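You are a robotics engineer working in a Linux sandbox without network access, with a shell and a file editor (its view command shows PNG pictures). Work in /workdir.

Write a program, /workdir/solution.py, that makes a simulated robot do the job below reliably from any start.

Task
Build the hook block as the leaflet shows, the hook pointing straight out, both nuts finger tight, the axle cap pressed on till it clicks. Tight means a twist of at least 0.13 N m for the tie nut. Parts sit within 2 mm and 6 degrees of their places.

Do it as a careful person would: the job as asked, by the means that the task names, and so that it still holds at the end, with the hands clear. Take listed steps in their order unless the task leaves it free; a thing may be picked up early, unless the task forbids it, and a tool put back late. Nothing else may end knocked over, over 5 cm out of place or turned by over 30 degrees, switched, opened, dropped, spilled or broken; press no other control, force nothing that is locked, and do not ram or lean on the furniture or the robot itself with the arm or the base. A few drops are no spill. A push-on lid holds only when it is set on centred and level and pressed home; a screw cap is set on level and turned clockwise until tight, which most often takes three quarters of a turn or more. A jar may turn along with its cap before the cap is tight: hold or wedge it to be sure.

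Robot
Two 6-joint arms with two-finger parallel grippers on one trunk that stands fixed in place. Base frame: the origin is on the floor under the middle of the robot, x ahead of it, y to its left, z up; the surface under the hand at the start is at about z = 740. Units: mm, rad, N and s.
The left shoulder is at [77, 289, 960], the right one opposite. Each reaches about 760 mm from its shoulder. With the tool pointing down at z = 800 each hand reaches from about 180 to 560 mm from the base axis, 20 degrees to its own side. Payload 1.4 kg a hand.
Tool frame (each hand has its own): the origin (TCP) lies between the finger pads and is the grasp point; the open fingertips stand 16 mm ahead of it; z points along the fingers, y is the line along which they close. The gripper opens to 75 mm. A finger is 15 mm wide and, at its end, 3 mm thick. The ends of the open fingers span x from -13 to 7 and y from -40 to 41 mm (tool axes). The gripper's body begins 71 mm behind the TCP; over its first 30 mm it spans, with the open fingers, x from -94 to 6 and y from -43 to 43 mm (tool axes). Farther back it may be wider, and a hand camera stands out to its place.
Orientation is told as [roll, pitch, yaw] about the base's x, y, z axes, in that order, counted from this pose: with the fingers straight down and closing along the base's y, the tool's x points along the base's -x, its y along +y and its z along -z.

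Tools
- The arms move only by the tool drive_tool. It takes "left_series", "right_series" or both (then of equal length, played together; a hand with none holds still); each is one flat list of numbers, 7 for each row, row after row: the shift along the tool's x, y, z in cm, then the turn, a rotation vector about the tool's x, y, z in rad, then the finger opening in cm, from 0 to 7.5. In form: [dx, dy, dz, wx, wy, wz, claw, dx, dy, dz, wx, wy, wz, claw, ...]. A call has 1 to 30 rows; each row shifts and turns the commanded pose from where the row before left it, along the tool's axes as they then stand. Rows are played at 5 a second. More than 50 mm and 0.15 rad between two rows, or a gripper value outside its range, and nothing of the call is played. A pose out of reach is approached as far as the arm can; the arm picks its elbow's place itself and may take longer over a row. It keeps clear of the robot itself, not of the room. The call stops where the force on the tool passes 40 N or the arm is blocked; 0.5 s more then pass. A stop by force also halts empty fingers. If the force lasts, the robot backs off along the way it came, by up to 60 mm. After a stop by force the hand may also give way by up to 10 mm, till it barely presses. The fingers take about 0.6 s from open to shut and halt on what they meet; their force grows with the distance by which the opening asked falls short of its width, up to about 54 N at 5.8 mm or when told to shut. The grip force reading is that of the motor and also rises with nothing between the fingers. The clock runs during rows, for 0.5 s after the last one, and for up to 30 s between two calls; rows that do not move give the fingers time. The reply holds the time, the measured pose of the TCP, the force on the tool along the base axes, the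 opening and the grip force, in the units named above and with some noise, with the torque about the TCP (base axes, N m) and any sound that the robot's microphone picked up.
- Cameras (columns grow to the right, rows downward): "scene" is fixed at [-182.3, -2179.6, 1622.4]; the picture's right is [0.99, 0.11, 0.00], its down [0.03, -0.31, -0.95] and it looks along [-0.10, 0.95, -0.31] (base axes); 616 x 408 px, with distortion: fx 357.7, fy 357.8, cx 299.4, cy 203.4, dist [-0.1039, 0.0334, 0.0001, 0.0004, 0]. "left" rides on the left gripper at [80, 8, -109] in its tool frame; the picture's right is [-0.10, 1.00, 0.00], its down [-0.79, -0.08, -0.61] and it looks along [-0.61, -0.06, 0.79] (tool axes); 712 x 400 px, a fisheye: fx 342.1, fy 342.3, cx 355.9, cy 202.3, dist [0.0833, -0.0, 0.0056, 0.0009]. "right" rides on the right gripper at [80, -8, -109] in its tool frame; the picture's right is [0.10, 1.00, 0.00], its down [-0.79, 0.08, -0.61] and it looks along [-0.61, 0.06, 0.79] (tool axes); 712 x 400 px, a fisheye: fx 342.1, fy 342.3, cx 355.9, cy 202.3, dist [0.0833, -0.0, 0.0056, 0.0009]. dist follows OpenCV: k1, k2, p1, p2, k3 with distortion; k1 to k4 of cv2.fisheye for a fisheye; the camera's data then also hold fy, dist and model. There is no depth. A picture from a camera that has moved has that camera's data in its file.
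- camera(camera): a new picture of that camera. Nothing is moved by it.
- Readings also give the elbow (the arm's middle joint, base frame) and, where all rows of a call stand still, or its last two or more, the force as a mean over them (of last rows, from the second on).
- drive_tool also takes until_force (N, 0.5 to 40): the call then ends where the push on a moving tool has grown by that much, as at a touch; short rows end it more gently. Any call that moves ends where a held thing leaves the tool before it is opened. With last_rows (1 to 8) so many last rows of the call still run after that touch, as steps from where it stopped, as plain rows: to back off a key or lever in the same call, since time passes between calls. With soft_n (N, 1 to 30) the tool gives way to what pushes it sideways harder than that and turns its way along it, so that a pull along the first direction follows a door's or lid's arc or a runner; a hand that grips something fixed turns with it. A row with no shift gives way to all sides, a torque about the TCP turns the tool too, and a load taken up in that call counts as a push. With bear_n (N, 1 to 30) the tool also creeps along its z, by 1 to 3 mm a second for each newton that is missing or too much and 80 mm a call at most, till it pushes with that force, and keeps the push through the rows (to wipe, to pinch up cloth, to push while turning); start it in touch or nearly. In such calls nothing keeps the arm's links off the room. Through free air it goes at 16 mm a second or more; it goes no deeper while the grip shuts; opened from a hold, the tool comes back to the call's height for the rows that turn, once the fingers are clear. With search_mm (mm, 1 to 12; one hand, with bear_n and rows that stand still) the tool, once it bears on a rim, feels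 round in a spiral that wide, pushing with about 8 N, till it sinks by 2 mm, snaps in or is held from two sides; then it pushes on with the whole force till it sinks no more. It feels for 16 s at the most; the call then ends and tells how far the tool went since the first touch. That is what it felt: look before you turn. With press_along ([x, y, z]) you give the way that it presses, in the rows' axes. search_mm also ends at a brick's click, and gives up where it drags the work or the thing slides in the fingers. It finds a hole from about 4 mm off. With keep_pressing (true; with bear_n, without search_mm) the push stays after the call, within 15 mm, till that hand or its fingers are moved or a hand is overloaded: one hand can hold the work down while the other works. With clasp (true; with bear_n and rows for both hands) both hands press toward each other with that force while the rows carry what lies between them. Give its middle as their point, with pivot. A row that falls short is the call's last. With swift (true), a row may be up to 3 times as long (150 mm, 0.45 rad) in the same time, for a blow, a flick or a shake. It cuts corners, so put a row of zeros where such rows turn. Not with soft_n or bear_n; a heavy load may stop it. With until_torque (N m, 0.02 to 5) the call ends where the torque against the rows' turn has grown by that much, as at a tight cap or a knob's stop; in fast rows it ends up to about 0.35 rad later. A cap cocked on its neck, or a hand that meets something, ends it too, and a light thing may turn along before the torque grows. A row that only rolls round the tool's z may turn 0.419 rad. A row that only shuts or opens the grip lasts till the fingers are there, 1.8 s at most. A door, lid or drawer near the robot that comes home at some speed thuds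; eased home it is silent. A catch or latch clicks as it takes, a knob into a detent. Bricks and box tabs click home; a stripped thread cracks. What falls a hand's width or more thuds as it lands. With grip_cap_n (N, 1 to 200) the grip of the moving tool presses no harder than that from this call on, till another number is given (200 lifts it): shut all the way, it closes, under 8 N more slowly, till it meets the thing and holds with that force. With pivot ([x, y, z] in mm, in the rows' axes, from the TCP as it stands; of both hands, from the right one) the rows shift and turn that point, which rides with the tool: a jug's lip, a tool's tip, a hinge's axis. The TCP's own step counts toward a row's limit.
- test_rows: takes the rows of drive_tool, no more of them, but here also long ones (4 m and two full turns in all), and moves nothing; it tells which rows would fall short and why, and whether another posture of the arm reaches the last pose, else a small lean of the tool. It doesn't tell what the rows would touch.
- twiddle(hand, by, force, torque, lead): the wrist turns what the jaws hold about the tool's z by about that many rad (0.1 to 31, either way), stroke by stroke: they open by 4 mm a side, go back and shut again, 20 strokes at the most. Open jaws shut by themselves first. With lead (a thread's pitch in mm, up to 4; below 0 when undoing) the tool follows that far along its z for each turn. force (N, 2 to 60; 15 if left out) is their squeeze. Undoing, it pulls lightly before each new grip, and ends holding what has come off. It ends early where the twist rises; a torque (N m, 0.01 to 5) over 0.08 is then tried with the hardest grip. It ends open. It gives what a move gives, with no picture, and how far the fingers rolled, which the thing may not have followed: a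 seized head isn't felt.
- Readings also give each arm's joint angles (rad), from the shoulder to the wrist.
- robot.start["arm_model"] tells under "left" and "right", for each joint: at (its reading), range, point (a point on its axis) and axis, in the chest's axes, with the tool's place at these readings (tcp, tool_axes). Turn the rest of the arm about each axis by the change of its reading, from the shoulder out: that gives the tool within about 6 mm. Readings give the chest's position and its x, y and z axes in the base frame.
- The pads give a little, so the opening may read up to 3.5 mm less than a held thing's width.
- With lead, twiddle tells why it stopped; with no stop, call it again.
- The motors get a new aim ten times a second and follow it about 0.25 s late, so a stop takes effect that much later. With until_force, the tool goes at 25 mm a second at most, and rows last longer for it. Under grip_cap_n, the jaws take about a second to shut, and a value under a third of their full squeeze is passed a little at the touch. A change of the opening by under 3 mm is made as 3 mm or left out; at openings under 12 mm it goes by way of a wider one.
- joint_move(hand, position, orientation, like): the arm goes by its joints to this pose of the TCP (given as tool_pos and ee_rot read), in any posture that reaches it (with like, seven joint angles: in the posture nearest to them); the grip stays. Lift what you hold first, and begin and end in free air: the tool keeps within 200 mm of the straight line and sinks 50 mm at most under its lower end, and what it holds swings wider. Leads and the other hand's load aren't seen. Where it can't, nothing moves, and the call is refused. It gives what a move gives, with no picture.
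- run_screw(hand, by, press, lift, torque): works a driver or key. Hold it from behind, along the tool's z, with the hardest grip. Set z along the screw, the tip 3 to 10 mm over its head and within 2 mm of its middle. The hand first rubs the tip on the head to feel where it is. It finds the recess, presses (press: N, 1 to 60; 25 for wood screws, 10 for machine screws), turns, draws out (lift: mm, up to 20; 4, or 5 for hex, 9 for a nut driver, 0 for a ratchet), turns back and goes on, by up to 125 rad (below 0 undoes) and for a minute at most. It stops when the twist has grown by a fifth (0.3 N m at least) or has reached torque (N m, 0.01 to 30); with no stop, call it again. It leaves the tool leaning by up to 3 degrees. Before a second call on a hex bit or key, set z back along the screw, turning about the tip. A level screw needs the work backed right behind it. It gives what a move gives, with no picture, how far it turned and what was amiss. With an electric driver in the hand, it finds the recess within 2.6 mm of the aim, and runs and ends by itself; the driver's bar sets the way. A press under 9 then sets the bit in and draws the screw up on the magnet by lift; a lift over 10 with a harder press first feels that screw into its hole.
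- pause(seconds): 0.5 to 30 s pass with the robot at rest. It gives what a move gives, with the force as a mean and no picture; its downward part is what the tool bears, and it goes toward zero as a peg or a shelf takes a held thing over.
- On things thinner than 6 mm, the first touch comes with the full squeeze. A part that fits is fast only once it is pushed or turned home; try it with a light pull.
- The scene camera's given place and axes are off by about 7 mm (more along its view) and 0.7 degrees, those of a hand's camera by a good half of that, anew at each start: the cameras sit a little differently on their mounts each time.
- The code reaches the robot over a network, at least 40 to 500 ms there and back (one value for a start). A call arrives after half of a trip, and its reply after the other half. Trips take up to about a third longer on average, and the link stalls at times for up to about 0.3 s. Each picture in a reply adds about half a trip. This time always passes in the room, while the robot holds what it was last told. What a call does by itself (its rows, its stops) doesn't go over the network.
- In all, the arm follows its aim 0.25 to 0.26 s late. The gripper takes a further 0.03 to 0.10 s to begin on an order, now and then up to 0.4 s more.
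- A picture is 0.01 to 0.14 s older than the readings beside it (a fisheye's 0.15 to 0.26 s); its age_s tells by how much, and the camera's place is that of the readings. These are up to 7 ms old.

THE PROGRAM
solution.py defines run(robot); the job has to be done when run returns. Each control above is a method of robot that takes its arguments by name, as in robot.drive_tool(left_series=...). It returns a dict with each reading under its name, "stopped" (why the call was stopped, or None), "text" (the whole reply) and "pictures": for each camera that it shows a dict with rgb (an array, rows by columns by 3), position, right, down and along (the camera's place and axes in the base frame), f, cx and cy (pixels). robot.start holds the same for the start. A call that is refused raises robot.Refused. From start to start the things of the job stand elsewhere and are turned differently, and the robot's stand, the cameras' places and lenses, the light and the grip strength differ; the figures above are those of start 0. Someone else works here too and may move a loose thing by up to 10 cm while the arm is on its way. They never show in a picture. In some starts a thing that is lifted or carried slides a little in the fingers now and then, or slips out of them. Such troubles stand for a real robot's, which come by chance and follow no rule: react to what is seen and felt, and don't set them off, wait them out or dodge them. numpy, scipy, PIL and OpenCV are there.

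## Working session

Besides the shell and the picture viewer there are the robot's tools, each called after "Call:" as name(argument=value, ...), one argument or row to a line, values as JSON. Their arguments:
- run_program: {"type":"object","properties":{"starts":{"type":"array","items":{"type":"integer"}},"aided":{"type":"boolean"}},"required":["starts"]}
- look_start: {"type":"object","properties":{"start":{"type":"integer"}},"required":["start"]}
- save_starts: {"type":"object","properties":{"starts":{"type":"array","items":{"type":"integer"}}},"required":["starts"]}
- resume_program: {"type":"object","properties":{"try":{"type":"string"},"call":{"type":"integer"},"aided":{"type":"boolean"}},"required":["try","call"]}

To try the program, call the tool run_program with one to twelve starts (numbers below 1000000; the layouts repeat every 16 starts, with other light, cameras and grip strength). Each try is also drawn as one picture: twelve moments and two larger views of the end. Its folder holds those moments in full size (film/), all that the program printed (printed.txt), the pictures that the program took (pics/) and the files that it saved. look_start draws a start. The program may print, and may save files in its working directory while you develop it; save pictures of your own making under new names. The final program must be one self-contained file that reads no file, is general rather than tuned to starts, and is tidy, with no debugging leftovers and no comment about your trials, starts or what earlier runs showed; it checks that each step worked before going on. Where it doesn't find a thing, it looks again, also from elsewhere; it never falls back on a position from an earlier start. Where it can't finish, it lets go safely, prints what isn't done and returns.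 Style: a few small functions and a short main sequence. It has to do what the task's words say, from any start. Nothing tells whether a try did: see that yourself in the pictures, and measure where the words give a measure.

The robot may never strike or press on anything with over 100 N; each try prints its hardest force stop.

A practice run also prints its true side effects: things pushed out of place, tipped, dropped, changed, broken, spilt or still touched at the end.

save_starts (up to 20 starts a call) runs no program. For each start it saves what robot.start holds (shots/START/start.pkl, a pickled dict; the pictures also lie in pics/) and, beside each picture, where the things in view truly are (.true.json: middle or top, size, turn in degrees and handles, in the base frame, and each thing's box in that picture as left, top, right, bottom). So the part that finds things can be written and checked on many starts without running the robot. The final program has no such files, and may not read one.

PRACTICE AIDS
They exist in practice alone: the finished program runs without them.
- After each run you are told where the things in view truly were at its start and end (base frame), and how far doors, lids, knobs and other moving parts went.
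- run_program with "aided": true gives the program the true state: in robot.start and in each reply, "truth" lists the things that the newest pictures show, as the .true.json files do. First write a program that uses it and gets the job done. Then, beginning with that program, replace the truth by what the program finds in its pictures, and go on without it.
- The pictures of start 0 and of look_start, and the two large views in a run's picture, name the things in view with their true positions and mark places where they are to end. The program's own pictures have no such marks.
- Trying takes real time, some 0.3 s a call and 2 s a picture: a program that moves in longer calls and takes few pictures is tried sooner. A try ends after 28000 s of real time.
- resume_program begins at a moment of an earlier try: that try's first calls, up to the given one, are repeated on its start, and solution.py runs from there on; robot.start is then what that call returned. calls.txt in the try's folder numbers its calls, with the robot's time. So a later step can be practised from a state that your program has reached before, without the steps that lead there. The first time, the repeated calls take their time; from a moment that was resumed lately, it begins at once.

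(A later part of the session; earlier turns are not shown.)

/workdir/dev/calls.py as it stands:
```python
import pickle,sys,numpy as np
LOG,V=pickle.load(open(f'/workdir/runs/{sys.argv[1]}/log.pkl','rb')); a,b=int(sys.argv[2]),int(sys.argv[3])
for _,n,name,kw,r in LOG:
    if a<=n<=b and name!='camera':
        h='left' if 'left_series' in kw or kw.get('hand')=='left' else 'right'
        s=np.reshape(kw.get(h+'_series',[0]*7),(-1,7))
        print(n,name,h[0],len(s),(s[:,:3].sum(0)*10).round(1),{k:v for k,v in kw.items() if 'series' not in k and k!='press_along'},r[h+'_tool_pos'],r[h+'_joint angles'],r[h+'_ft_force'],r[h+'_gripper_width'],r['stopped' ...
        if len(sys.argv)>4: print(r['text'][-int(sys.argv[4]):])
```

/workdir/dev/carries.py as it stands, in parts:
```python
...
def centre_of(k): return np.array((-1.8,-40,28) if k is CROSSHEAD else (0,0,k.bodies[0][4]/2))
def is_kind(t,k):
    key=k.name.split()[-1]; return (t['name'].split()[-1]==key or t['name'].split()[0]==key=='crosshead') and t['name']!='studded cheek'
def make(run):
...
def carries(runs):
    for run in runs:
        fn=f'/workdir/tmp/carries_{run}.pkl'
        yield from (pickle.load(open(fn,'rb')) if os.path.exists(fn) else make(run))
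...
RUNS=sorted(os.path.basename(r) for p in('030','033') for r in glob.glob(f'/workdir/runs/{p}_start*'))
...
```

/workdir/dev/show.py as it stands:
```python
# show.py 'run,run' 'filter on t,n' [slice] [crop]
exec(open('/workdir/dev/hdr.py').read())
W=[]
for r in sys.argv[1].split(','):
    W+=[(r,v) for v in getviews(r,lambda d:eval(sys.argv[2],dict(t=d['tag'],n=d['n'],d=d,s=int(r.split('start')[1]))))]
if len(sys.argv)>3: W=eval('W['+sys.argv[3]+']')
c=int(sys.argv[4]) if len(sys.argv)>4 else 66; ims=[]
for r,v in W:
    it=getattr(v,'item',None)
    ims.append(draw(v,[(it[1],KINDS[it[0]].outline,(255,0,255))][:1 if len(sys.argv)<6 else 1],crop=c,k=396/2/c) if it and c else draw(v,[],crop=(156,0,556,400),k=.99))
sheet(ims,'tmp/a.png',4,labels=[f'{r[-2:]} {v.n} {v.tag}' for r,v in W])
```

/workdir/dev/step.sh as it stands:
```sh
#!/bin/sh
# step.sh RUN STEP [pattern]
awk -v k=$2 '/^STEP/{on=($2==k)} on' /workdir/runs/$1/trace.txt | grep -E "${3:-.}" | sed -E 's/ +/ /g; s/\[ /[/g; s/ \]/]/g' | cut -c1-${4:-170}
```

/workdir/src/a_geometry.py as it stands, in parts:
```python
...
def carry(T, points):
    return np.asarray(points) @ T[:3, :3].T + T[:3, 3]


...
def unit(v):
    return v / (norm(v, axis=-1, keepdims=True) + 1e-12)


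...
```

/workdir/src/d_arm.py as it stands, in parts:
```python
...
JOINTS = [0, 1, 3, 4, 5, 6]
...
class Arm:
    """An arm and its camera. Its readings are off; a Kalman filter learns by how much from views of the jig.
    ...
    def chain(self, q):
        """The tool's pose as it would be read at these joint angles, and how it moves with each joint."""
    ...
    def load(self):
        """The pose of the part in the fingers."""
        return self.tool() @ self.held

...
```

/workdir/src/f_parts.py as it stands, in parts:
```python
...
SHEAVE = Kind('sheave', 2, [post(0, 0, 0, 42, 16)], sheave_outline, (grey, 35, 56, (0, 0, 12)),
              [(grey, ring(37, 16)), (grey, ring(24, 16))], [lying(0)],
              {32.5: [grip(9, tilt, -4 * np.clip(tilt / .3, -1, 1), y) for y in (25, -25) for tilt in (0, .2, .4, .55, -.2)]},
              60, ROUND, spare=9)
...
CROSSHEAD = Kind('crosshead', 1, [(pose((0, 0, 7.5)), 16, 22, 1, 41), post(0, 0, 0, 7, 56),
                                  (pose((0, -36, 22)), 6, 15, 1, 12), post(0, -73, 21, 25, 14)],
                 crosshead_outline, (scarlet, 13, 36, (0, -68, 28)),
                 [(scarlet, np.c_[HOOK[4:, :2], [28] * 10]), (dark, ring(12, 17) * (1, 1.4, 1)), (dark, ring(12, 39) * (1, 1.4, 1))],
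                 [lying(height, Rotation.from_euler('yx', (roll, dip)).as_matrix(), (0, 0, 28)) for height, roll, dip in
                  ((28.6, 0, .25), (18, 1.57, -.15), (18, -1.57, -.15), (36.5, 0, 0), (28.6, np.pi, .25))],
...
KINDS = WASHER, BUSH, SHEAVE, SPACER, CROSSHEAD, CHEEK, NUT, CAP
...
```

View /workdir/tmp/a.png

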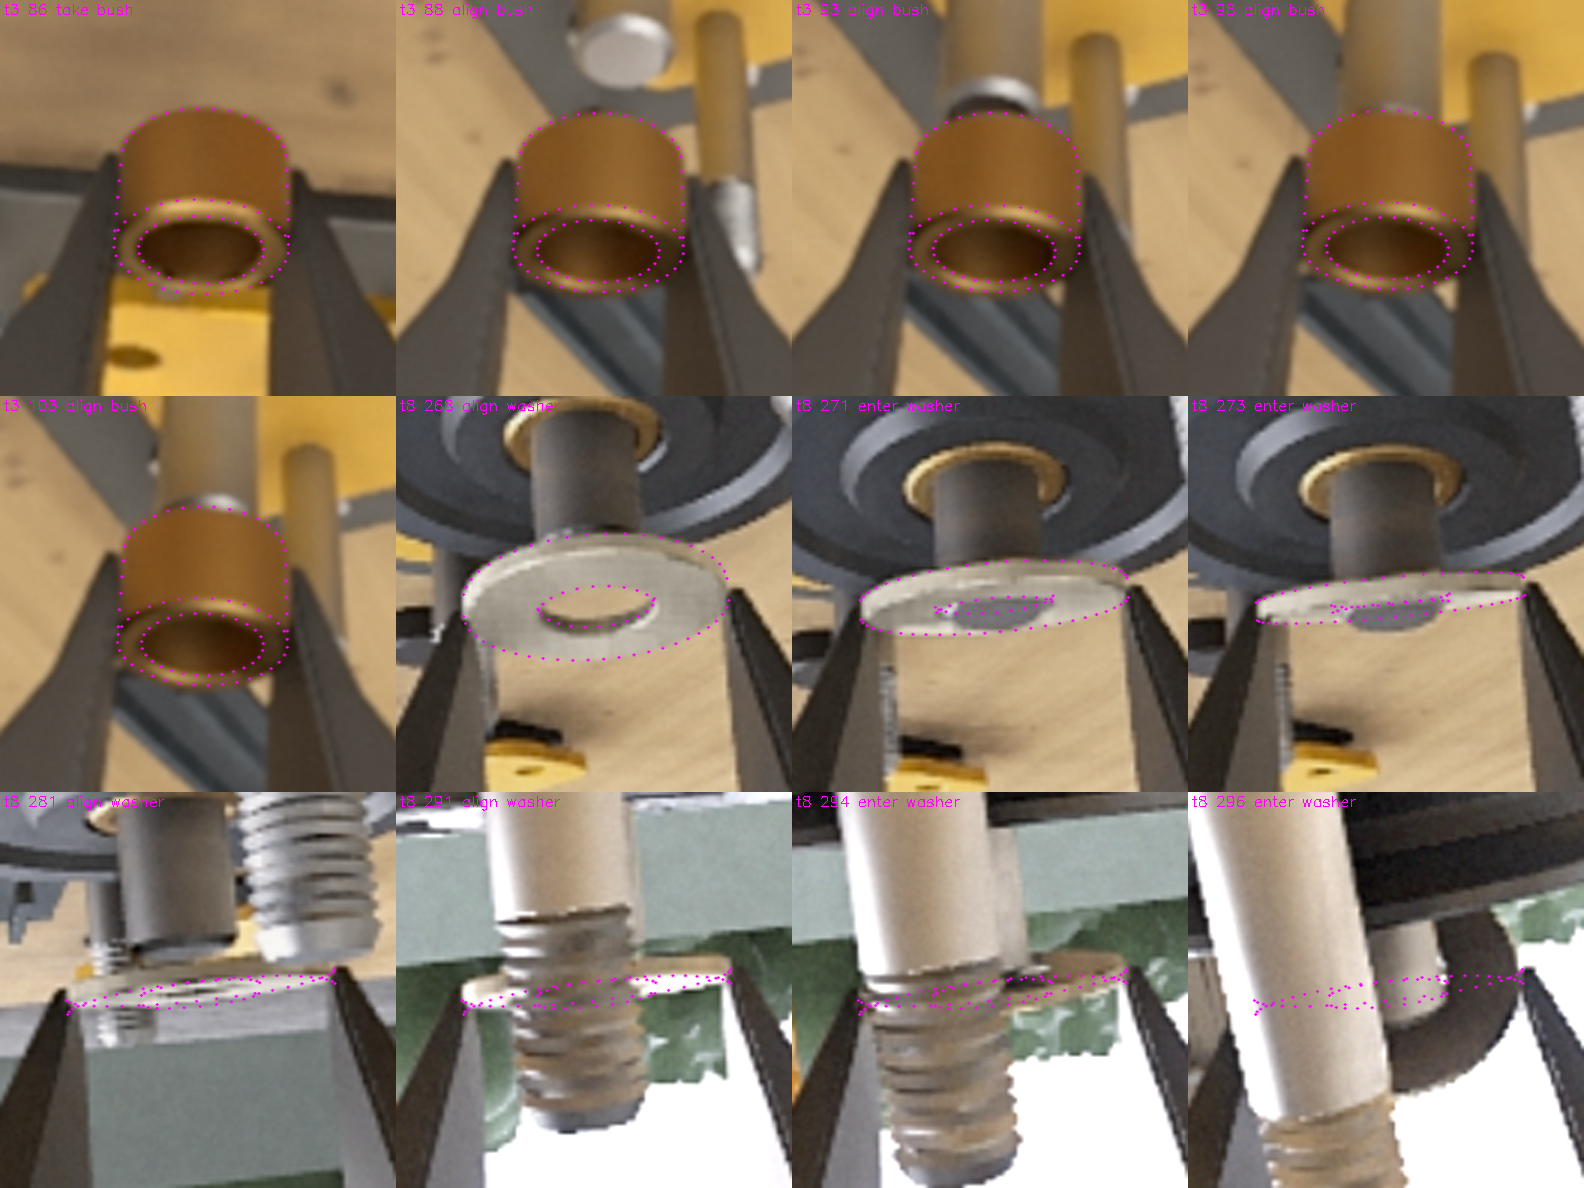

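```bash
cd /workdir && cat > dev/t_acc.py <<'E'
exec(open('/workdir/dev/carries.py').read().split("if __name__")[0])
C=sorted(carries(RUNS),key=lambda c:c['kind'])
for k in KINDS:
    E=[];Z=[];S=[]
    for c in C:
        if KINDS[c['kind']] is not k: continue
        e=[];z=[]
        for d in c['views']:
            if d['tag']=='enter': break
            if d['tag'] not in('align','insert') or not d['truth']: continue
            tool=d['T']@inv(d['mount']); T=d['item'][1]
            if abs(d['truth']['tilt']%180)>9 and abs(d['truth']['tilt']%180)<170: continue
            x=d['truth']['at']-carry(T,centre_of(k)); h=unit(tool[:3,0]*(1,1,0)); e.append([x@h,x@np.cross((0,0,1),h),x[2]])
            z.append(carry(inv(tool),d['truth']['at'])-carry(c['taken'],centre_of(k)))
        if e: E.append(np.median(e,0)); Z.append(np.median(z,0)); S.append(c['run'][1:3]+c['run'][9:])
    E=np.array(E);Z=np.array(Z); print(k.name,len(E),'est err mean',E.mean(0),'sd',E.std(0),' nominal err (tool) mean',Z.mean(0),'sd',Z.std(0))
    print('    ',' '.join('%s(%.1f,%.1f,%.1f)'%(s,*e) for s,e in zip(S,E) if norm(e[:2])>1.2))
E
python3 dev/t_acc.py
```

```text
washer 31 est err mean [0.88 0.11 0.85] sd [0.95 0.24 0.91]  nominal err (tool) mean [ 2.26 -0.11  1.66] sd [1.45 0.25 1.98]
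     3013(3.2,0.2,3.2) 305(1.7,0.1,1.1) 307(2.4,-0.1,2.2) 3311(1.2,0.3,1.6) 333(1.6,-0.3,0.9) 334(1.2,0.1,0.9) 337(3.2,-0.1,2.8) 338(2.8,-0.2,2.6) 338(1.9,0.3,1.1)
bush 22 est err mean [0.69 0.04 0.87] sd [0.92 0.36 1.01]  nominal err (tool) mean [ 0.34 -0.05 -1.52] sd [0.73 0.34 1.38]
     3013(1.4,-0.0,1.7) 3013(1.5,0.2,1.6) 307(1.3,-0.3,1.3) 332(2.1,0.6,2.2) 332(1.4,0.2,1.0) 333(3.4,0.4,2.5) 337(1.4,0.1,1.0)
sheave 20 est err mean [ 0.28  0.03 -0.52] sd [1.21 0.36 1.34]  nominal err (tool) mean [1.64 0.41 1.5 ] sd [2.02 0.78 1.18]
     333(2.4,1.0,-4.0) 338(4.7,-1.0,-4.9)
spacer 0 est err mean nan sd nan  nominal err (tool) mean nan sd nan
     
crosshead 9 est err mean [-0.3   0.57 -0.35] sd [0.47 0.61 0.33]  nominal err (tool) mean [-1.81 -0.58  3.25] sd [4.78 0.62 5.63]
     3013(-0.8,1.6,-0.5)
drilled cheek 7 est err mean [-0.8   0.23 -0.73] sd [0.89 0.61 0.54]  nominal err (tool) mean [-0.59 -0.3   1.13] sd [1.72 0.48 1.04]
     3011(-1.4,-0.3,-0.7) 3013(-1.2,1.6,-0.4) 332(-2.1,0.2,-0.8)
nut 9 est err mean [-1.    0.13  0.31] sd [1.4  0.18 2.16]  nominal err (tool) mean [-0.96 -0.09 -0.15] sd [1.14 0.13 1.39]
     3013(-2.4,0.2,-2.8) 307(-1.5,-0.1,-0.6) 332(-3.1,0.4,5.5) 337(-2.6,-0.1,-1.0)
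axle cap 3 est err mean [-1.71 -0.21 -1.82] sd [1.81 0.44 2.16]  nominal err (tool) mean [-0.4   0.03 -0.54] sd [0.53 0.28 0.04]
     3311(-2.8,-0.4,-3.5) 3311(-3.2,-0.7,-3.2)/workdir/dev/t_acc.py:16: RuntimeWarning: Mean of empty slice.
  E=np.array(E);Z=np.array(Z); print(k.name,len(E),'est err mean',E.mean(0),'sd',E.std(0),' nominal err (tool) mean',Z.mean(0),'sd',Z.std(0))
numpy/_core/_methods.py:144: RuntimeWarning: invalid value encountered in scalar divide
  ret = ret.dtype.type(ret / rcount)
numpy/_core/_methods.py:222: RuntimeWarning: Degrees of freedom <= 0 for slice
  ret = _var(a, axis=axis, dtype=dtype, out=out, ddof=ddof,
numpy/_core/_methods.py:180: RuntimeWarning: invalid value encountered in divide
  arrmean = um.true_divide(arrmean, div, out=arrmean,
numpy/_core/_methods.py:214: RuntimeWarning: invalid value encountered in scalar divide
  ret = ret.dtype.type(ret / rcount)
```

```bash
cd /workdir && cat > dev/t_acc2.py <<'E'
exec(open('/workdir/dev/carries.py').read().split("if __name__")[0])
C=sorted(carries(RUNS),key=lambda c:(c['kind'],round(-c['taken'][2,2],2)))
for k in eval(sys.argv[1]):
    for c in C:
        if KINDS[c['kind']] is not k: continue
        z=[];e=[]
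        for d in c['views']:
            if d['tag']=='enter': break
            if d['tag'] not in('align','insert') or not d['truth']: continue
            tool=d['T']@inv(d['mount']); T=tool@c['taken']
            if abs(d['truth']['tilt']%180)>9 and abs(d['truth']['tilt']%180)<170: continue
            x=d['truth']['at']-carry(T,centre_of(k)); h=unit(tool[:3,0]*(1,1,0)); z.append([x@h,x[2]])
            x=d['truth']['at']-carry(d['item'][1],centre_of(k)); e.append([x@h,x[2]])
        if z: print(k.name,c['run'][1:3]+c['run'][9:],d['side'][0],'tilt %.2f'%np.arccos(-c['taken'][2,2].clip(-1,1)),'nominal err',np.mean(z,0).round(1),'est err',np.mean(e,0).round(1),'w %.1f'%c['views'][0]['width'],c['views'][0]['truth'] and c['views'][0]['truth']['tilt'])
E
python3 dev/t_acc2.py "[WASHER]"
```

```text
washer 333 l tilt 0.75 nominal err [-1.  -0.1] est err [ 0.3 -0.6] w 35.7 28
washer 3013 r tilt 0.60 nominal err [ 3.3 -4.3] est err [0.7 0.4] w 35.4 0
washer 332 l tilt 0.60 nominal err [ 2.7 -4. ] est err [0.8 0.4] w 35.6 1
washer 333 l tilt 0.60 nominal err [ 3.8 -0. ] est err [1.6 1. ] w 35.7 1
washer 338 l tilt 0.60 nominal err [ 1.8 -3.8] est err [-0.5  0.2] w 36.7 1
washer 3011 r tilt 0.40 nominal err [ 0.9 -4.3] est err [-0.  -0.5] w 36.7 0
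washer 3013 l tilt 0.40 nominal err [3.9 0.4] est err [3.  3.1] w 36.2 1
washer 3013 l tilt 0.40 nominal err [ 0.4 -3.5] est err [0.2 0.4] w 35.4 0
washer 305 r tilt 0.40 nominal err [-1.1 -1.2] est err [1.3 1.1] w 36.4 1
washer 305 l tilt 0.40 nominal err [ 2.1 -3.2] est err [0.5 0.9] w 36.1 1
washer 307 l tilt 0.40 nominal err [ 2.4 -0.5] est err [2.7 2.1] w 35.9 11
washer 307 l tilt 0.40 nominal err [ 0.3 -3.5] est err [0.1 0.3] w 35.4 1
washer 3311 r tilt 0.40 nominal err [ 0.7 -4.1] est err [-0.1 -0.2] w 36.7 1
washer 332 l tilt 0.40 nominal err [2.5 0.4] est err [0.7 0.7] w 36.2 1
washer 332 r tilt 0.40 nominal err [ 3.  -4.5] est err [0.6 0.5] w 36.4 1
washer 334 l tilt 0.40 nominal err [ 2.3 -3.7] est err [0.7 0.7] w 35.7 1
washer 334 l tilt 0.40 nominal err [ 4.7 -0.1] est err [1.2 0.9] w 35.8 1
washer 337 l tilt 0.40 nominal err [ 1.8 -0.2] est err [3.2 2.8] w 35.9 11
washer 337 l tilt 0.40 nominal err [ 0.6 -3.5] est err [0.2 0.4] w 35.4 1
washer 338 l tilt 0.40 nominal err [ 3. -3.] est err [2.8 2.6] w 35.5 0
washer 338 l tilt 0.40 nominal err [3.2 0.5] est err [1.9 1.1] w 35.5 0
washer 3011 r tilt 0.25 nominal err [-0.3  1.7] est err [-0.   1.2] w 36.4 28
washer 3010 l tilt 0.20 nominal err [ 0.2 -2. ] est err [1.2 1.6] w 35.5 1
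washer 334 r tilt 0.20 nominal err [ 0.8 -3.3] est err [0.4 0.8] w 36.5 0
washer 337 l tilt 0.20 nominal err [ 0.8 -3.5] est err [0.3 0.7] w 35.6 0
washer 301 l tilt 0.00 nominal err [ 1.3 -3.9] est err [0.4 0.2] w 36.8 1
washer 301 l tilt 0.00 nominal err [ 0.8 -4.1] est err [ 0.3 -0.1] w 36.4 0
washer 3011 r tilt 0.00 nominal err [ 1.5 -3. ] est err [1. 1.] w 36.7 0
washer 307 l tilt 0.00 nominal err [ 1.6 -3.4] est err [-0.1  0.7] w 36.8 0
washer 3311 r tilt 0.00 nominal err [ 2.8 -1.9] est err [1.2 1.6] w 36.4 27
washer 3311 r tilt 0.00 nominal err [ 0.4 -3.2] est err [0.3 0.8] w 35.6 0
```

```bash
cd /workdir && sed -i "s/key=k.name.split()\[-1\]; return (t\['name'\].split()\[-1\]==key or t\['name'\].split()\[0\]==key=='crosshead')/key=k.name.split()[-1]; return (t['name'].split()[-1]==key or t['name'].split()[0]==key in('crosshead','spacer'))/" dev/carries.py && sed -i "s/or t\['name'\].split()\[0\]==key=='crosshead')/or t['name'].split()[0]==key in('crosshead','spacer'))/" dev/devlib.py && rm tmp/carries_*; cat > dev/t_ch.py <<'E'
exec(open('/workdir/dev/carries.py').read().split("if __name__")[0])
for c in carries(RUNS):
    k=KINDS[c['kind']]
    if k is not CROSSHEAD: continue
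    g=inv(c['taken']); d=c['views'][0]; tool=d['T']@inv(d['mount'])
    print(c['run'],d['side'][0],'tool x in part',g[:3,0].round(1),'z',g[:3,2].round(1),'tcp',g[:3,3].round(),'seen tcp',inv(inv(tool)@d['item'][1])[:3,3].round(),'w',d['width'],[(d['tag'][0],d['truth']['tilt'],round(np.degrees(np.arccos((d['T']@inv(d['mount'])@c['taken'])[2,2])))) for d in c['views'][:4] if d['truth']])
E
python3 dev/t_ch.py; python3 dev/t_acc2.py "[SPACER]"; for a in "2 4" "4 3" "7 11"; do set -- $a; sh dev/step.sh 033_start$1 $2 'plan|locate|notice|TROUBLE' | head -8; done
```

```text
030_start11 r tool x in part [-0.  -1.   0.2] z [-0.  -0.2 -1. ] tcp [-0. -9. 43.] seen tcp [ 0. -8. 43.] w 32.0 [('t', 15, 14), ('i', 35, 1), ('a', 0, 35), ('a', 2, 33)]
030_start11 r tool x in part [-0. -1. -0.] z [-0. -0. -1.] tcp [-0. -8. 42.] seen tcp [ 0. -9. 42.] w 32.0 [('t', 14, 14), ('i', 5, 1), ('a', 0, 4), ('a', 0, 4)]
030_start13 r tool x in part [-0.  -1.  -0.2] z [ 0.   0.2 -1. ] tcp [-0. -8. 42.] seen tcp [-0. -8. 43.] w 31.9 [('t', 13, 14), ('i', 0, 1), ('a', 1, 1), ('a', 1, 0)]
030_start13 r tool x in part [-0.  1. -0.] z [ 0.  0. -1.] tcp [-0. -6. 42.] seen tcp [ 0. -5. 42.] w 31.9 [('t', 13, 13), ('i', 2, 2), ('a', 1, 1), ('a', 0, 1)]
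030_start7 r tool x in part [-0. -1. -0.] z [-0. -0. -1.] tcp [-0. -8. 42.] seen tcp [-0. -7. 43.] w 32.0 [('t', 14, 14), ('i', 2, 1), ('a', 0, 1), ('i', 0, 1)]
033_start11 r tool x in part [-0. -1. -0.] z [-0. -0. -1.] tcp [-0. -8. 42.] seen tcp [-0. -8. 42.] w 31.7 [('t', 14, 13), ('a', 26, 1)]
033_start11 r tool x in part [-0. -1. -0.] z [-0. -0. -1.] tcp [-0. -8. 42.] seen tcp [-0. -9. 42.] w 31.7 [('t', 14, 14), ('a', 2, 1), ('a', 0, 1), ('e', 0, 1)]
033_start2 r tool x in part [-0.  -1.   0.2] z [-0.  -0.2 -1. ] tcp [-0. -9. 43.] seen tcp [-0. -9. 43.] w 31.9 [('t', 15, 15), ('a', 15, 2), ('s', 14, 1)]
033_start2 r tool x in part [-0. -1. -0.] z [-0. -0. -1.] tcp [-0. -8. 42.] seen tcp [-0. -8. 41.] w 31.9 [('t', 14, 15), ('a', 1, 1), ('a', 0, 1), ('e', 0, 1)]
033_start4 r tool x in part [ 0. -0. -1.] z [-1. -0. -0.] tcp [24. -0. 27.] seen tcp [23. -0. 27.] w 43.7 [('t', 89, 90), ('s', 89, 89)]
033_start4 r tool x in part [-0.7  0.   0.7] z [-0.7  0.  -0.7] tcp [16.  0. 46.] seen tcp [16.  0. 46.] w 43.8 [('t', 88, 88), ('s', 17, 17)]
033_start4 r tool x in part [-0. -1. -0.] z [-0. -0. -1.] tcp [-0. -8. 42.] seen tcp [-0. -8. 41.] w 31.8 [('t', 13, 14), ('a', 1, 1), ('a', 1, 0), ('e', 1, 0)]
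033_start7 r tool x in part [-0. -1. -0.] z [-0. -0. -1.] tcp [-0. -8. 42.] seen tcp [-0. -8. 41.] w 31.7 [('t', 14, 14), ('a', 2, 1), ('a', 0, 1), ('e', 0, 1)]
spacer 334 r tilt 0.92 nominal err [-0.   0.2] est err [ 0.2 -2.6] w 19.3 1
spacer 3011 l tilt 0.75 nominal err [-1.1  1.7] est err [-0.6 -0.1] w 19.2 0
spacer 3311 l tilt 0.75 nominal err [-1.1 -0.1] est err [-0.3 -0.1] w 19.2 1
spacer 3013 r tilt 0.40 nominal err [-1.3  0.2] est err [-0.8 -0.5] w 18.9 0
spacer 3013 l tilt 0.40 nominal err [ 0.7 -1.6] est err [-0.1 -0. ] w 18.9 0
spacer 337 l tilt 0.40 nominal err [-0.1  0.7] est err [ 0.1 -0.2] w 19.1 0
spacer 307 r tilt 0.25 nominal err [-1.2  1.2] est err [-0.4  0.9] w 19.1 0
spacer 337 r tilt 0.25 nominal err [-0.2  1.6] est err [0.1 0.9] w 19.1 1
spacer 3011 r tilt 0.00 nominal err [-0.3  0.7] est err [1.2 1.3] w 19.0 0
spacer 307 r tilt 0.00 nominal err [ 1.1 -0.9] est err [-0.   0.1] w 19.1 0
spacer 307 r tilt 0.00 nominal err [-1.5  1.8] est err [-0.4  0.2] w 19.1 0
spacer 3311 r tilt 0.00 nominal err [1.  1.4] est err [1.1 1.2] w 19.0 1
spacer 332 r tilt 0.00 nominal err [0.2 0.8] est err [0.3 1.2] w 19.1 0
spacer 332 r tilt 0.00 nominal err [0.8 2. ] est err [0.7 1.1] w 18.9 0
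spacer 334 r tilt 0.00 nominal err [-0.8 -1.5] est err [-0.8 -1.6] w 18.9 0
 plan right 5.9 at [-169. 288. -0.] tilts 0.25 0.25 goal [0. 24. 46.] seats
 notice 1 []
TROUBLE the bush is no longer in its place
 notice 6 [('bush', -169.0, 288.0, -0.0, 0.37)]
 plan right 6.1 at [-169. 288. -0.] tilts 0.40 0.40 goal [0. 24. 46.] seats
 locate #210 [-167. 287.3 -0.1] true-est [-1. -0.2 0.1] tilt 0/0
 locate #212 [-167.6 287.1 0.3] true-est [-0.5 -0. -0.3] tilt 0/0
 plan left 6.3 at [-65. 373. -1.] tilts 0.39 0.40 goal [0. 24. 46.] seats
 locate #156 [-64.4 371.1 -0.7] true-est [0.4 1.9 0.2] tilt 0/1
 notice 1 [('washer', -3.0, 330.0, -0.0, 0.66), ('washer', -129.0, 351.0, -2.0, 0.56)]
TROUBLE the washer is no longer in its place
 plan left 6.3 at [-3. 330. -0.] tilts 0.40 0.40 goal [0. 24. 46.] seats
 locate #162 [-4.4 333.1 -0.3] true-est [1.4 -0.1 -0.2] tilt 0/0
 locate #164 [-3.7 335.2 -1.2] true-est [0.7 -2.2 0.7] tilt 0/1
 plan right 4.6 at [67. -49. 0.] tilts 0.20 0.20 goal [0. -30. 76.] seats
 locate #382 [66.7 -46.7 -0.2] true-est [1.3 -2.3 0.2] tilt 0/0
 notice 1 [('nut', 124.0, -44.0, 0.0, 0.5)]
TROUBLE the nut is no longer in its place
 notice 6 [('nut', 67.0, -49.0, -0.0, 0.7), ('nut', 124.0, -47.0, -0.0, 0.64)]
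 plan right 6.6 at [124. -47. -0.] tilts 0.60 0.60 goal [0. -30. 76.] seats
 locate #399 [124.8 -48.3 0.4] true-est [0.2 1.3 -0.4] tilt 0/0
 locate #402 [124.5 -47.8 0.1] true-est [0.5 0.8 -0.1] tilt 0/0
```

```bash
cd /workdir && python3 dev/show.py 033_start2,033_start7,033_start3,033_start8 "s==2 and t=='locate bush' and 180<n<209 or s==7 and t=='locate nut' and n<390 or s==3 and n in(195,197,210) or s==8 and n in (207,223)" : 0; sh dev/step.sh 033_start7 11 . 170 | sed -n 8,40p
```

```text
 plan right 6.6 at [124. -47. -0.] tilts 0.60 0.60 goal [0. -30. 76.] seats
 locate #399 [124.8 -48.3 0.4] true-est [0.2 1.3 -0.4] tilt 0/0
 locate #402 [124.5 -47.8 0.1] true-est [0.5 0.8 -0.1] tilt 0/0
 jaws0 #408 tip [127.4 -46.1 3.5] load [125.9 -47.7 0.9] F [-2.5, -0.1, 0.5] w 18.4 
 shift[0 0 30] #409 tip [127. -46.4 31.2] load [124.6 -48.7 27.8] F [-0.4, 0.2, -0.9] w 18.4 
 watch #410 jig 0.82 [-0.5 0.5 0.2] at [125.3 -48.2 28.6] lean [1.7 1.2] held [3.6 -0.2 16.8] [-1.1 -0.2 -0.2] true-est [0.5 1.1 -0.6] tilt 0/2
 watch #412 jig 0.74 [0.4 -1.1 0.6] at [0.8 -30.9 105.8] lean [-0.8 -1.7] held [3.5 -0.1 16.8] [-1.2 -0.1 -0.2] true-est [1.3 2. -0.8] tilt 2/2
 watch #417 jig 0.67 [-0.6 0.6 0.1] at [-0. -29.5 87.1] lean [-0.1 -0.3] held [3.5 -0. 16.8] [-1.2 -0. -0.2] true-est [1.1 2.5 -1.1] tilt 0/0
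 stir0.7 #418 tip [2.6 -25.7 85.7] load [1.4 -27.8 83.1] F [-4.0, -1.4, 7.2] w 18.4 
 shift[0 0 -4] #419 tip [4.9 -23.1 84.9] load [3.8 -25.2 82.3] F [-1.8, -1.5, 10.4] w 18.4 
 watch #420 at [3.9 -25.2 82.3] lean [-0.3 -0.5] held [3.4 -0.1 16.8] [-1.3 -0.1 -0.2] true-est [2.1 2.2 0.7] tilt 0/1
 press7 #421 tip [3.1 -23.3 82.5] load [2.3 -25.3 79.7] F [-1.3, -3.4, 13.5] w 18.4 
 watch #422 at [0.9 -27.1 81.3] lean [9. 24.1] held [4.1 0.2 14.1] SLID true-est [3.2 0.5 2.4] tilt 6/27
 shift[0 0 30] #423 tip [-16.9 -33.8 93.1] load [-19.2 -37.5 92.3] F [-0.3, -0.8, -1.9] w 18.4 
TROUBLE the nut lies badly in the fingers
 shift[0 0 30] #424 tip [-16.1 -34. 124.] load [-18.5 -37.7 123.2] F [0.9, -0.3, -1.7] w 18.4 
TROUBLE the nut lies badly in the fingers
t_down
 place = raised(best_goal(bench, arm, raised(places, 6)), -6)
 ~~~~~~~~~^^^^^^^^^^^^^^^^^^^^^^^^^^^^^^^
 File "solution.py", line 1049, in best_goal
 raise Trouble(f'the {arm.kind.name} lies badly in the fingers')
<run_path>.Trouble: the nut lies badly in the fingers
cpu 76.051460361 ['347592', '347592']
```

View /workdir/tmp/a.png

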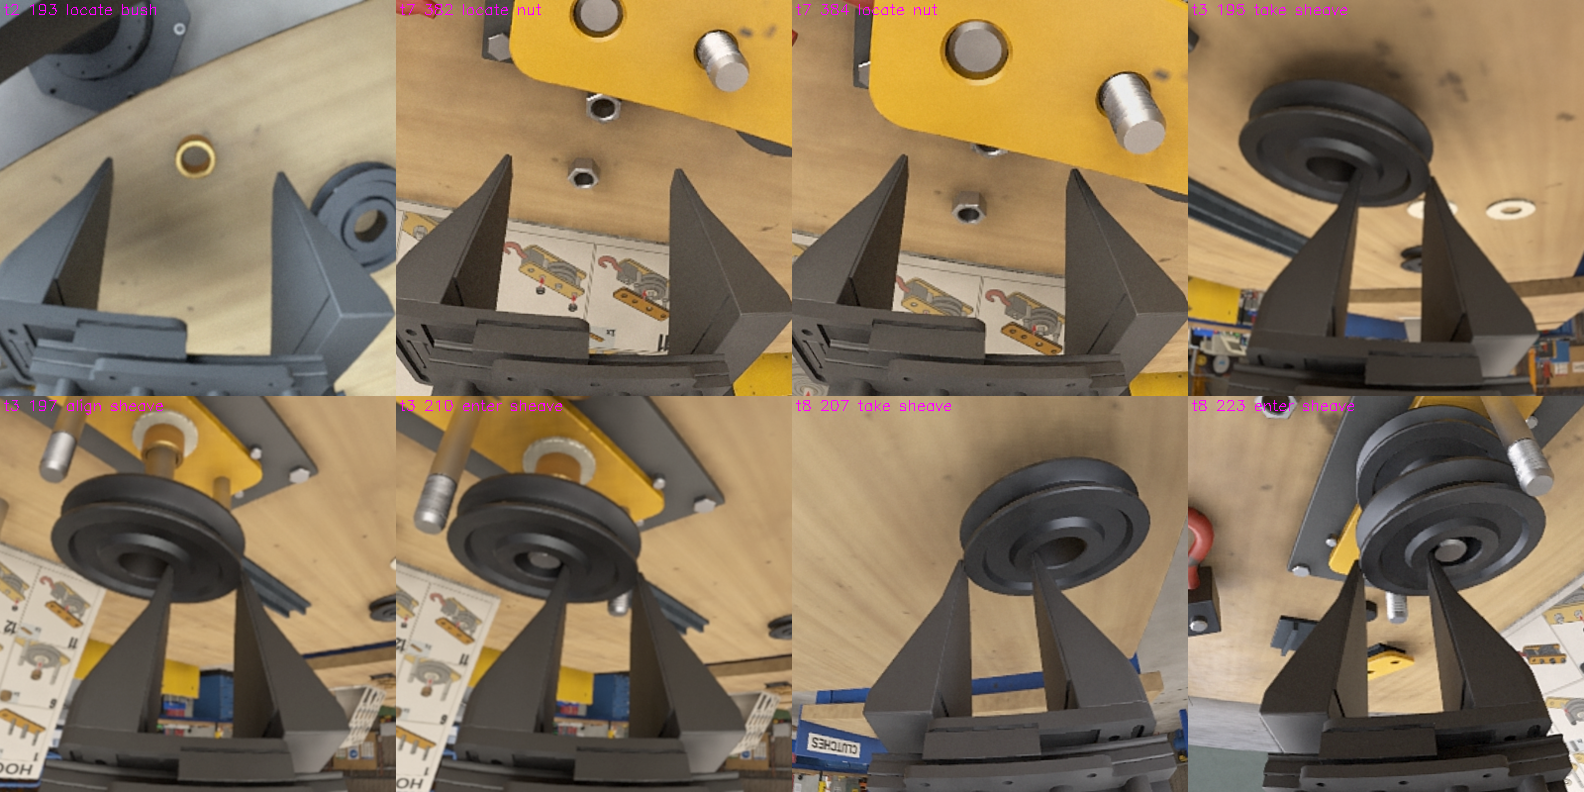

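```bash
cd /workdir && cat > dev/t_sh.py <<'E'
exec(open('/workdir/dev/carries.py').read().split("if __name__")[0])
R=[]
for c in carries(RUNS):
    k=KINDS[c['kind']]
    if k is not SHEAVE: continue
    g=inv(c['taken']); d=c['views'][0]; tool=d['T']@inv(d['mount'])
    R.append((round(float(np.arcsin(g[0,2])),2),c['run'],d['side'][0],'y',g[1,3].round(),'w',[v['width'] for v in c['views'][:2]],[(d['tag'][0],d['truth']['tilt']) for d in c['views'][:2] if d['truth']],'seen tcp',inv(inv(tool)@d['item'][1])[:3,3].round(1)-g[:3,3].round(1),len(c['views'])))
for r in sorted(R,key=lambda r:r[0]): print(*r)
E
python3 dev/t_sh.py; sh dev/step.sh 033_start11 13 . 200 | tail -14 | head -8; python3 dev/calls.py 033_start11 913 917 | cut -c1-400
```

```text
-0.2 030_start11 l y 25.0 w [31.2, 31.2] [('t', 6), ('i', 3)] seen tcp [-0.3  1.8  1.6] 6
-0.2 033_start11 l y 25.0 w [31.2, 31.2] [('t', 7), ('a', 3)] seen tcp [-0.4  1.9  1.5] 7
-0.0 030_start1 l y 25.0 w [30.3, 30.3] [('t', 3), ('i', 2)] seen tcp [-0.1  1.   0.9] 5
-0.0 030_start11 r y -25.0 w [30.4, 30.4] [('t', 1), ('i', 1)] seen tcp [ 0.6 -0.9  1.7] 4
-0.0 030_start13 l y -25.0 w [31.1, 30.5] [('t', 4), ('i', 5)] seen tcp [-1.1 -0.9 -0.7] 6
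-0.0 030_start13 l y -25.0 w [30.5, 30.2] [('t', 4), ('i', 1)] seen tcp [-0.9 -1.5  1.1] 5
-0.0 030_start5 l y -25.0 w [31.0, 31.0] [('t', 8), ('i', 2)] seen tcp [-1.2 -1.7  0.2] 4
-0.0 030_start5 l y -25.0 w [31.3, 31.3] [('t', 6), ('i', 1)] seen tcp [-0.6 -1.5  0.3] 6
-0.0 030_start7 l y -25.0 w [31.5, 31.5] [('t', 4), ('i', 1)] seen tcp [-1.2 -0.9 -0.8] 4
-0.0 030_start7 l y -25.0 w [31.3, 31.3] [('t', 3), ('i', 1)] seen tcp [-0.3 -1.4  1.1] 6
-0.0 033_start11 r y -25.0 w [31.2, 31.2] [('t', 4), ('a', 1)] seen tcp [-0.1 -1.4  0.5] 5
-0.0 033_start2 r y 25.0 w [30.4, 30.2] [('t', 1), ('a', 1)] seen tcp [0.1 1.1 1.6] 4
-0.0 033_start7 l y -25.0 w [31.5, 31.5] [('t', 4), ('a', 1)] seen tcp [-1.2 -0.9 -0.5] 4
-0.0 033_start7 l y -25.0 w [31.3, 31.3] [('t', 4), ('a', 1)] seen tcp [-0.6 -1.5  0.8] 6
0.4 033_start2 l y -25.0 w [31.3, 31.1] [('t', 0), ('a', 3)] seen tcp [ 1.  -1.2  0.2] 7
0.4 033_start4 l y -25.0 w [30.9] [('t', 2)] seen tcp [ 1.5 -0.7  0.2] 1
0.4 033_start4 l y -25.0 w [30.8, 30.8] [('t', 2), ('a', 1)] seen tcp [ 1.5 -0.5 -0.4] 5
0.4 033_start8 l y -25.0 w [31.2, 31.2] [('t', 1), ('a', 1)] seen tcp [ 1.4 -0.7 -0.2] 5
0.4 033_start8 l y -25.0 w [28.8, 28.8] [('t', 8), ('a', 10)] seen tcp [0.6 0.  0.2] 5
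0.55 033_start3 r y 25.0 w [28.8, 28.8] [('t', 6), ('a', 6)] seen tcp [1.6 0.  1.1] 5
0.55 033_start4 l y -25.0 w [28.8, 28.7] [('t', 4), ('a', 1)] seen tcp [ 4.4 -2.2  2.2] 4
 watch #913 at [-161.7 -98.6 37.8] lean [-17.3 -18.6] held [-6.3 -0.3 12.1] SLID true-est [1.7 1.7 -7.6] tilt 0/26
TROUBLE the axle cap lies badly in the fingers
 shift[0. 0. 68.] #914 tip [-167. -103.7 102.9] load [-161.8 -98.9 105.2] F [-1.0, 0.9, -2.0] w 25.0 
 watch #916 at [-160.9 -219.6 28.1] lean [0.1 0.2] held [-6.2 -0.3 12.] [0.1 -0. -0.1] true-est [-1.1 -1.4 -8.6] tilt 26/0
TROUBLE the arm was stopped
set_down(bench, arm)
 ~~~~~~~~^^^^^^^^^^^^
 File "solution.py", line 1203, in set_down
914 drive_tool r 8 [ 15.4  -1.3 -66.2] {} [252.4, -226.6, 857.0] [0.503, 0.241, 0.0, 2.138, 0.979, 1.658, -0.319] [-1.0, 0.9, -2.0] 25.0  
915 drive_tool r 14 [  7.6 -82.2  92.1] {} [255.6, -344.7, 778.5] [0.202, 0.757, 0.0, 2.056, 0.92, 1.965, -0.497] [-3.8, -2.0, 4.3] 25.0  {'the right forearm leant on something, up to 10 N': ''}
917 drive_tool r 5 [-14.4  -0.5  16.7] {} [254.5, -345.8, 783.5] [0.199, 0.771, 0.0, 2.032, 0.969, 1.965, -0.497] [-3.4, -0.7, 13.5] 25.0 stopped in row 4 (right hand): the arm was blocked (forearm on something outside); the commanded pose is now the measured one {'the right forearm leant on something, up to 46 N': '', 'hardest press of base, trunk or arm so far': '45 N', 'stops so far': 1, 'stopp
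```

```bash
cd /workdir && python3 - <<'E'
exec(open('/workdir/dev/hdr.py').read())
for run in sorted(glob.glob('runs/03[03]_start*')):
    LOG,VS=pickle.load(open(run+'/log.pkl','rb'))
    L=[(c[1],k) for c in LOG for k in c[4] if 'leant' in k or 'struck' in k]
    if L: print(run,L[:6],len(L))
    if run.endswith('033_start11'):
        r=LOG[916][4]; print(r['text'][:900]); print(r['right_elbow'],r['right_ee_rot']); 
        st=pickle.load(open(run+'/bench_13.pkl','rb'))[0][0]; a=Arm.__new__(Arm); a.__dict__.update(st); q=np.array(r['right_joint angles'])[JOINTS]
        T,m=a.chain(q); print(T.round(2)); print('points at zero',a.points.round(), 'zero',a.zero, 'flange',a.flange[:3,3].round())
        print([ (t['name'],t['centre']) for t in VS[-1]['truth']])
E
```

```text
runs/033_start11 [(915, 'the right forearm leant on something, up to 10 N'), (917, 'the right forearm leant on something, up to 46 N')] 2
time: 1878.8
left_tool_pos: [218.4, 484.3, 960.8]
left_ee_rot: [0.054, -0.009, 0.011]
left_ft_force: [-0.5, 0.0, -0.2]
left_wrist_torque: [-0.03, -0.01, 0.0]
left_gripper_width: 74.9
left_finger_force: 0.2
left_joint angles: [-0.719, -0.026, 0.0, 1.929, 1.199, 1.607, -0.709]
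left_elbow: [70.0, 308.0, 1224.0]
right_tool_pos: [254.5, -345.8, 783.5]
right_ee_rot: [0.011, 0.728, 0.831]
right_ft_force: [-3.4, -0.7, 13.5]
right_wrist_torque: [-0.01, 0.19, 0.03]
right_gripper_width: 25.0
right_finger_force: 20.8
right_joint angles: [0.199, 0.771, 0.0, 2.032, 0.969, 1.965, -0.497]
right_elbow: [260.1, -259.8, 1149.0]
right joints allow a turn about the tool's z of: [2.618, -1.571]
the right forearm leant on something, up to 46 N
chest position: [-0.4, 0.1, 959.8]
chest axes: [[1.0, 0.0, 0.0004], [0.0, 1.0, -0.0002], [-0.0004, 0.0002, 1.0]]
hardest press of base, trunk or arm so far: 45 N
stops s
[260.1, -259.8, 1149.0] [0.011, 0.728, 0.831]
[[  -0.5    -0.73   -0.46  254.12]
 [  -0.55    0.68   -0.48 -345.77]
 [   0.67    0.01   -0.75  783.44]
 [   0.      0.      0.      1.  ]]
points at zero [[  60. -300.  919.]
 [  80. -300.  960.]
 [ 102. -300. 1223.]
 [ 354. -298. 1211.]
 [ 394. -297. 1137.]
 [ 354. -297. 1102.]] zero [0.01 0.08 1.77 1.28 1.57 0.01] flange [ 310. -297.  971.]
[('sheave washer', [414.0, -105.0, 796.0]), ('rope sheave', [415.0, -105.0, 767.0]), ('rope sheave', [415.0, -105.0, 787.0]), ('spacer tube', [415.0, -52.0, 777.0]), ('spacer tube', [415.0, -159.0, 777.0]), ('crosshead with hook', [414.0, -238.0, 777.0]), ('drilled cheek', [415.0, -129.0, 802.0]), ('tie nut', [415.0, -159.0, 812.0]), ('axle cap', [253.0, -350.0, 766.0]), ('hook rest', [400.0, -390.0, 748.0]), ('studded cheek', [415.0, -129.0, 786.0]), ('cheek rest', [535.0, -404.0, 748.0])]
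```

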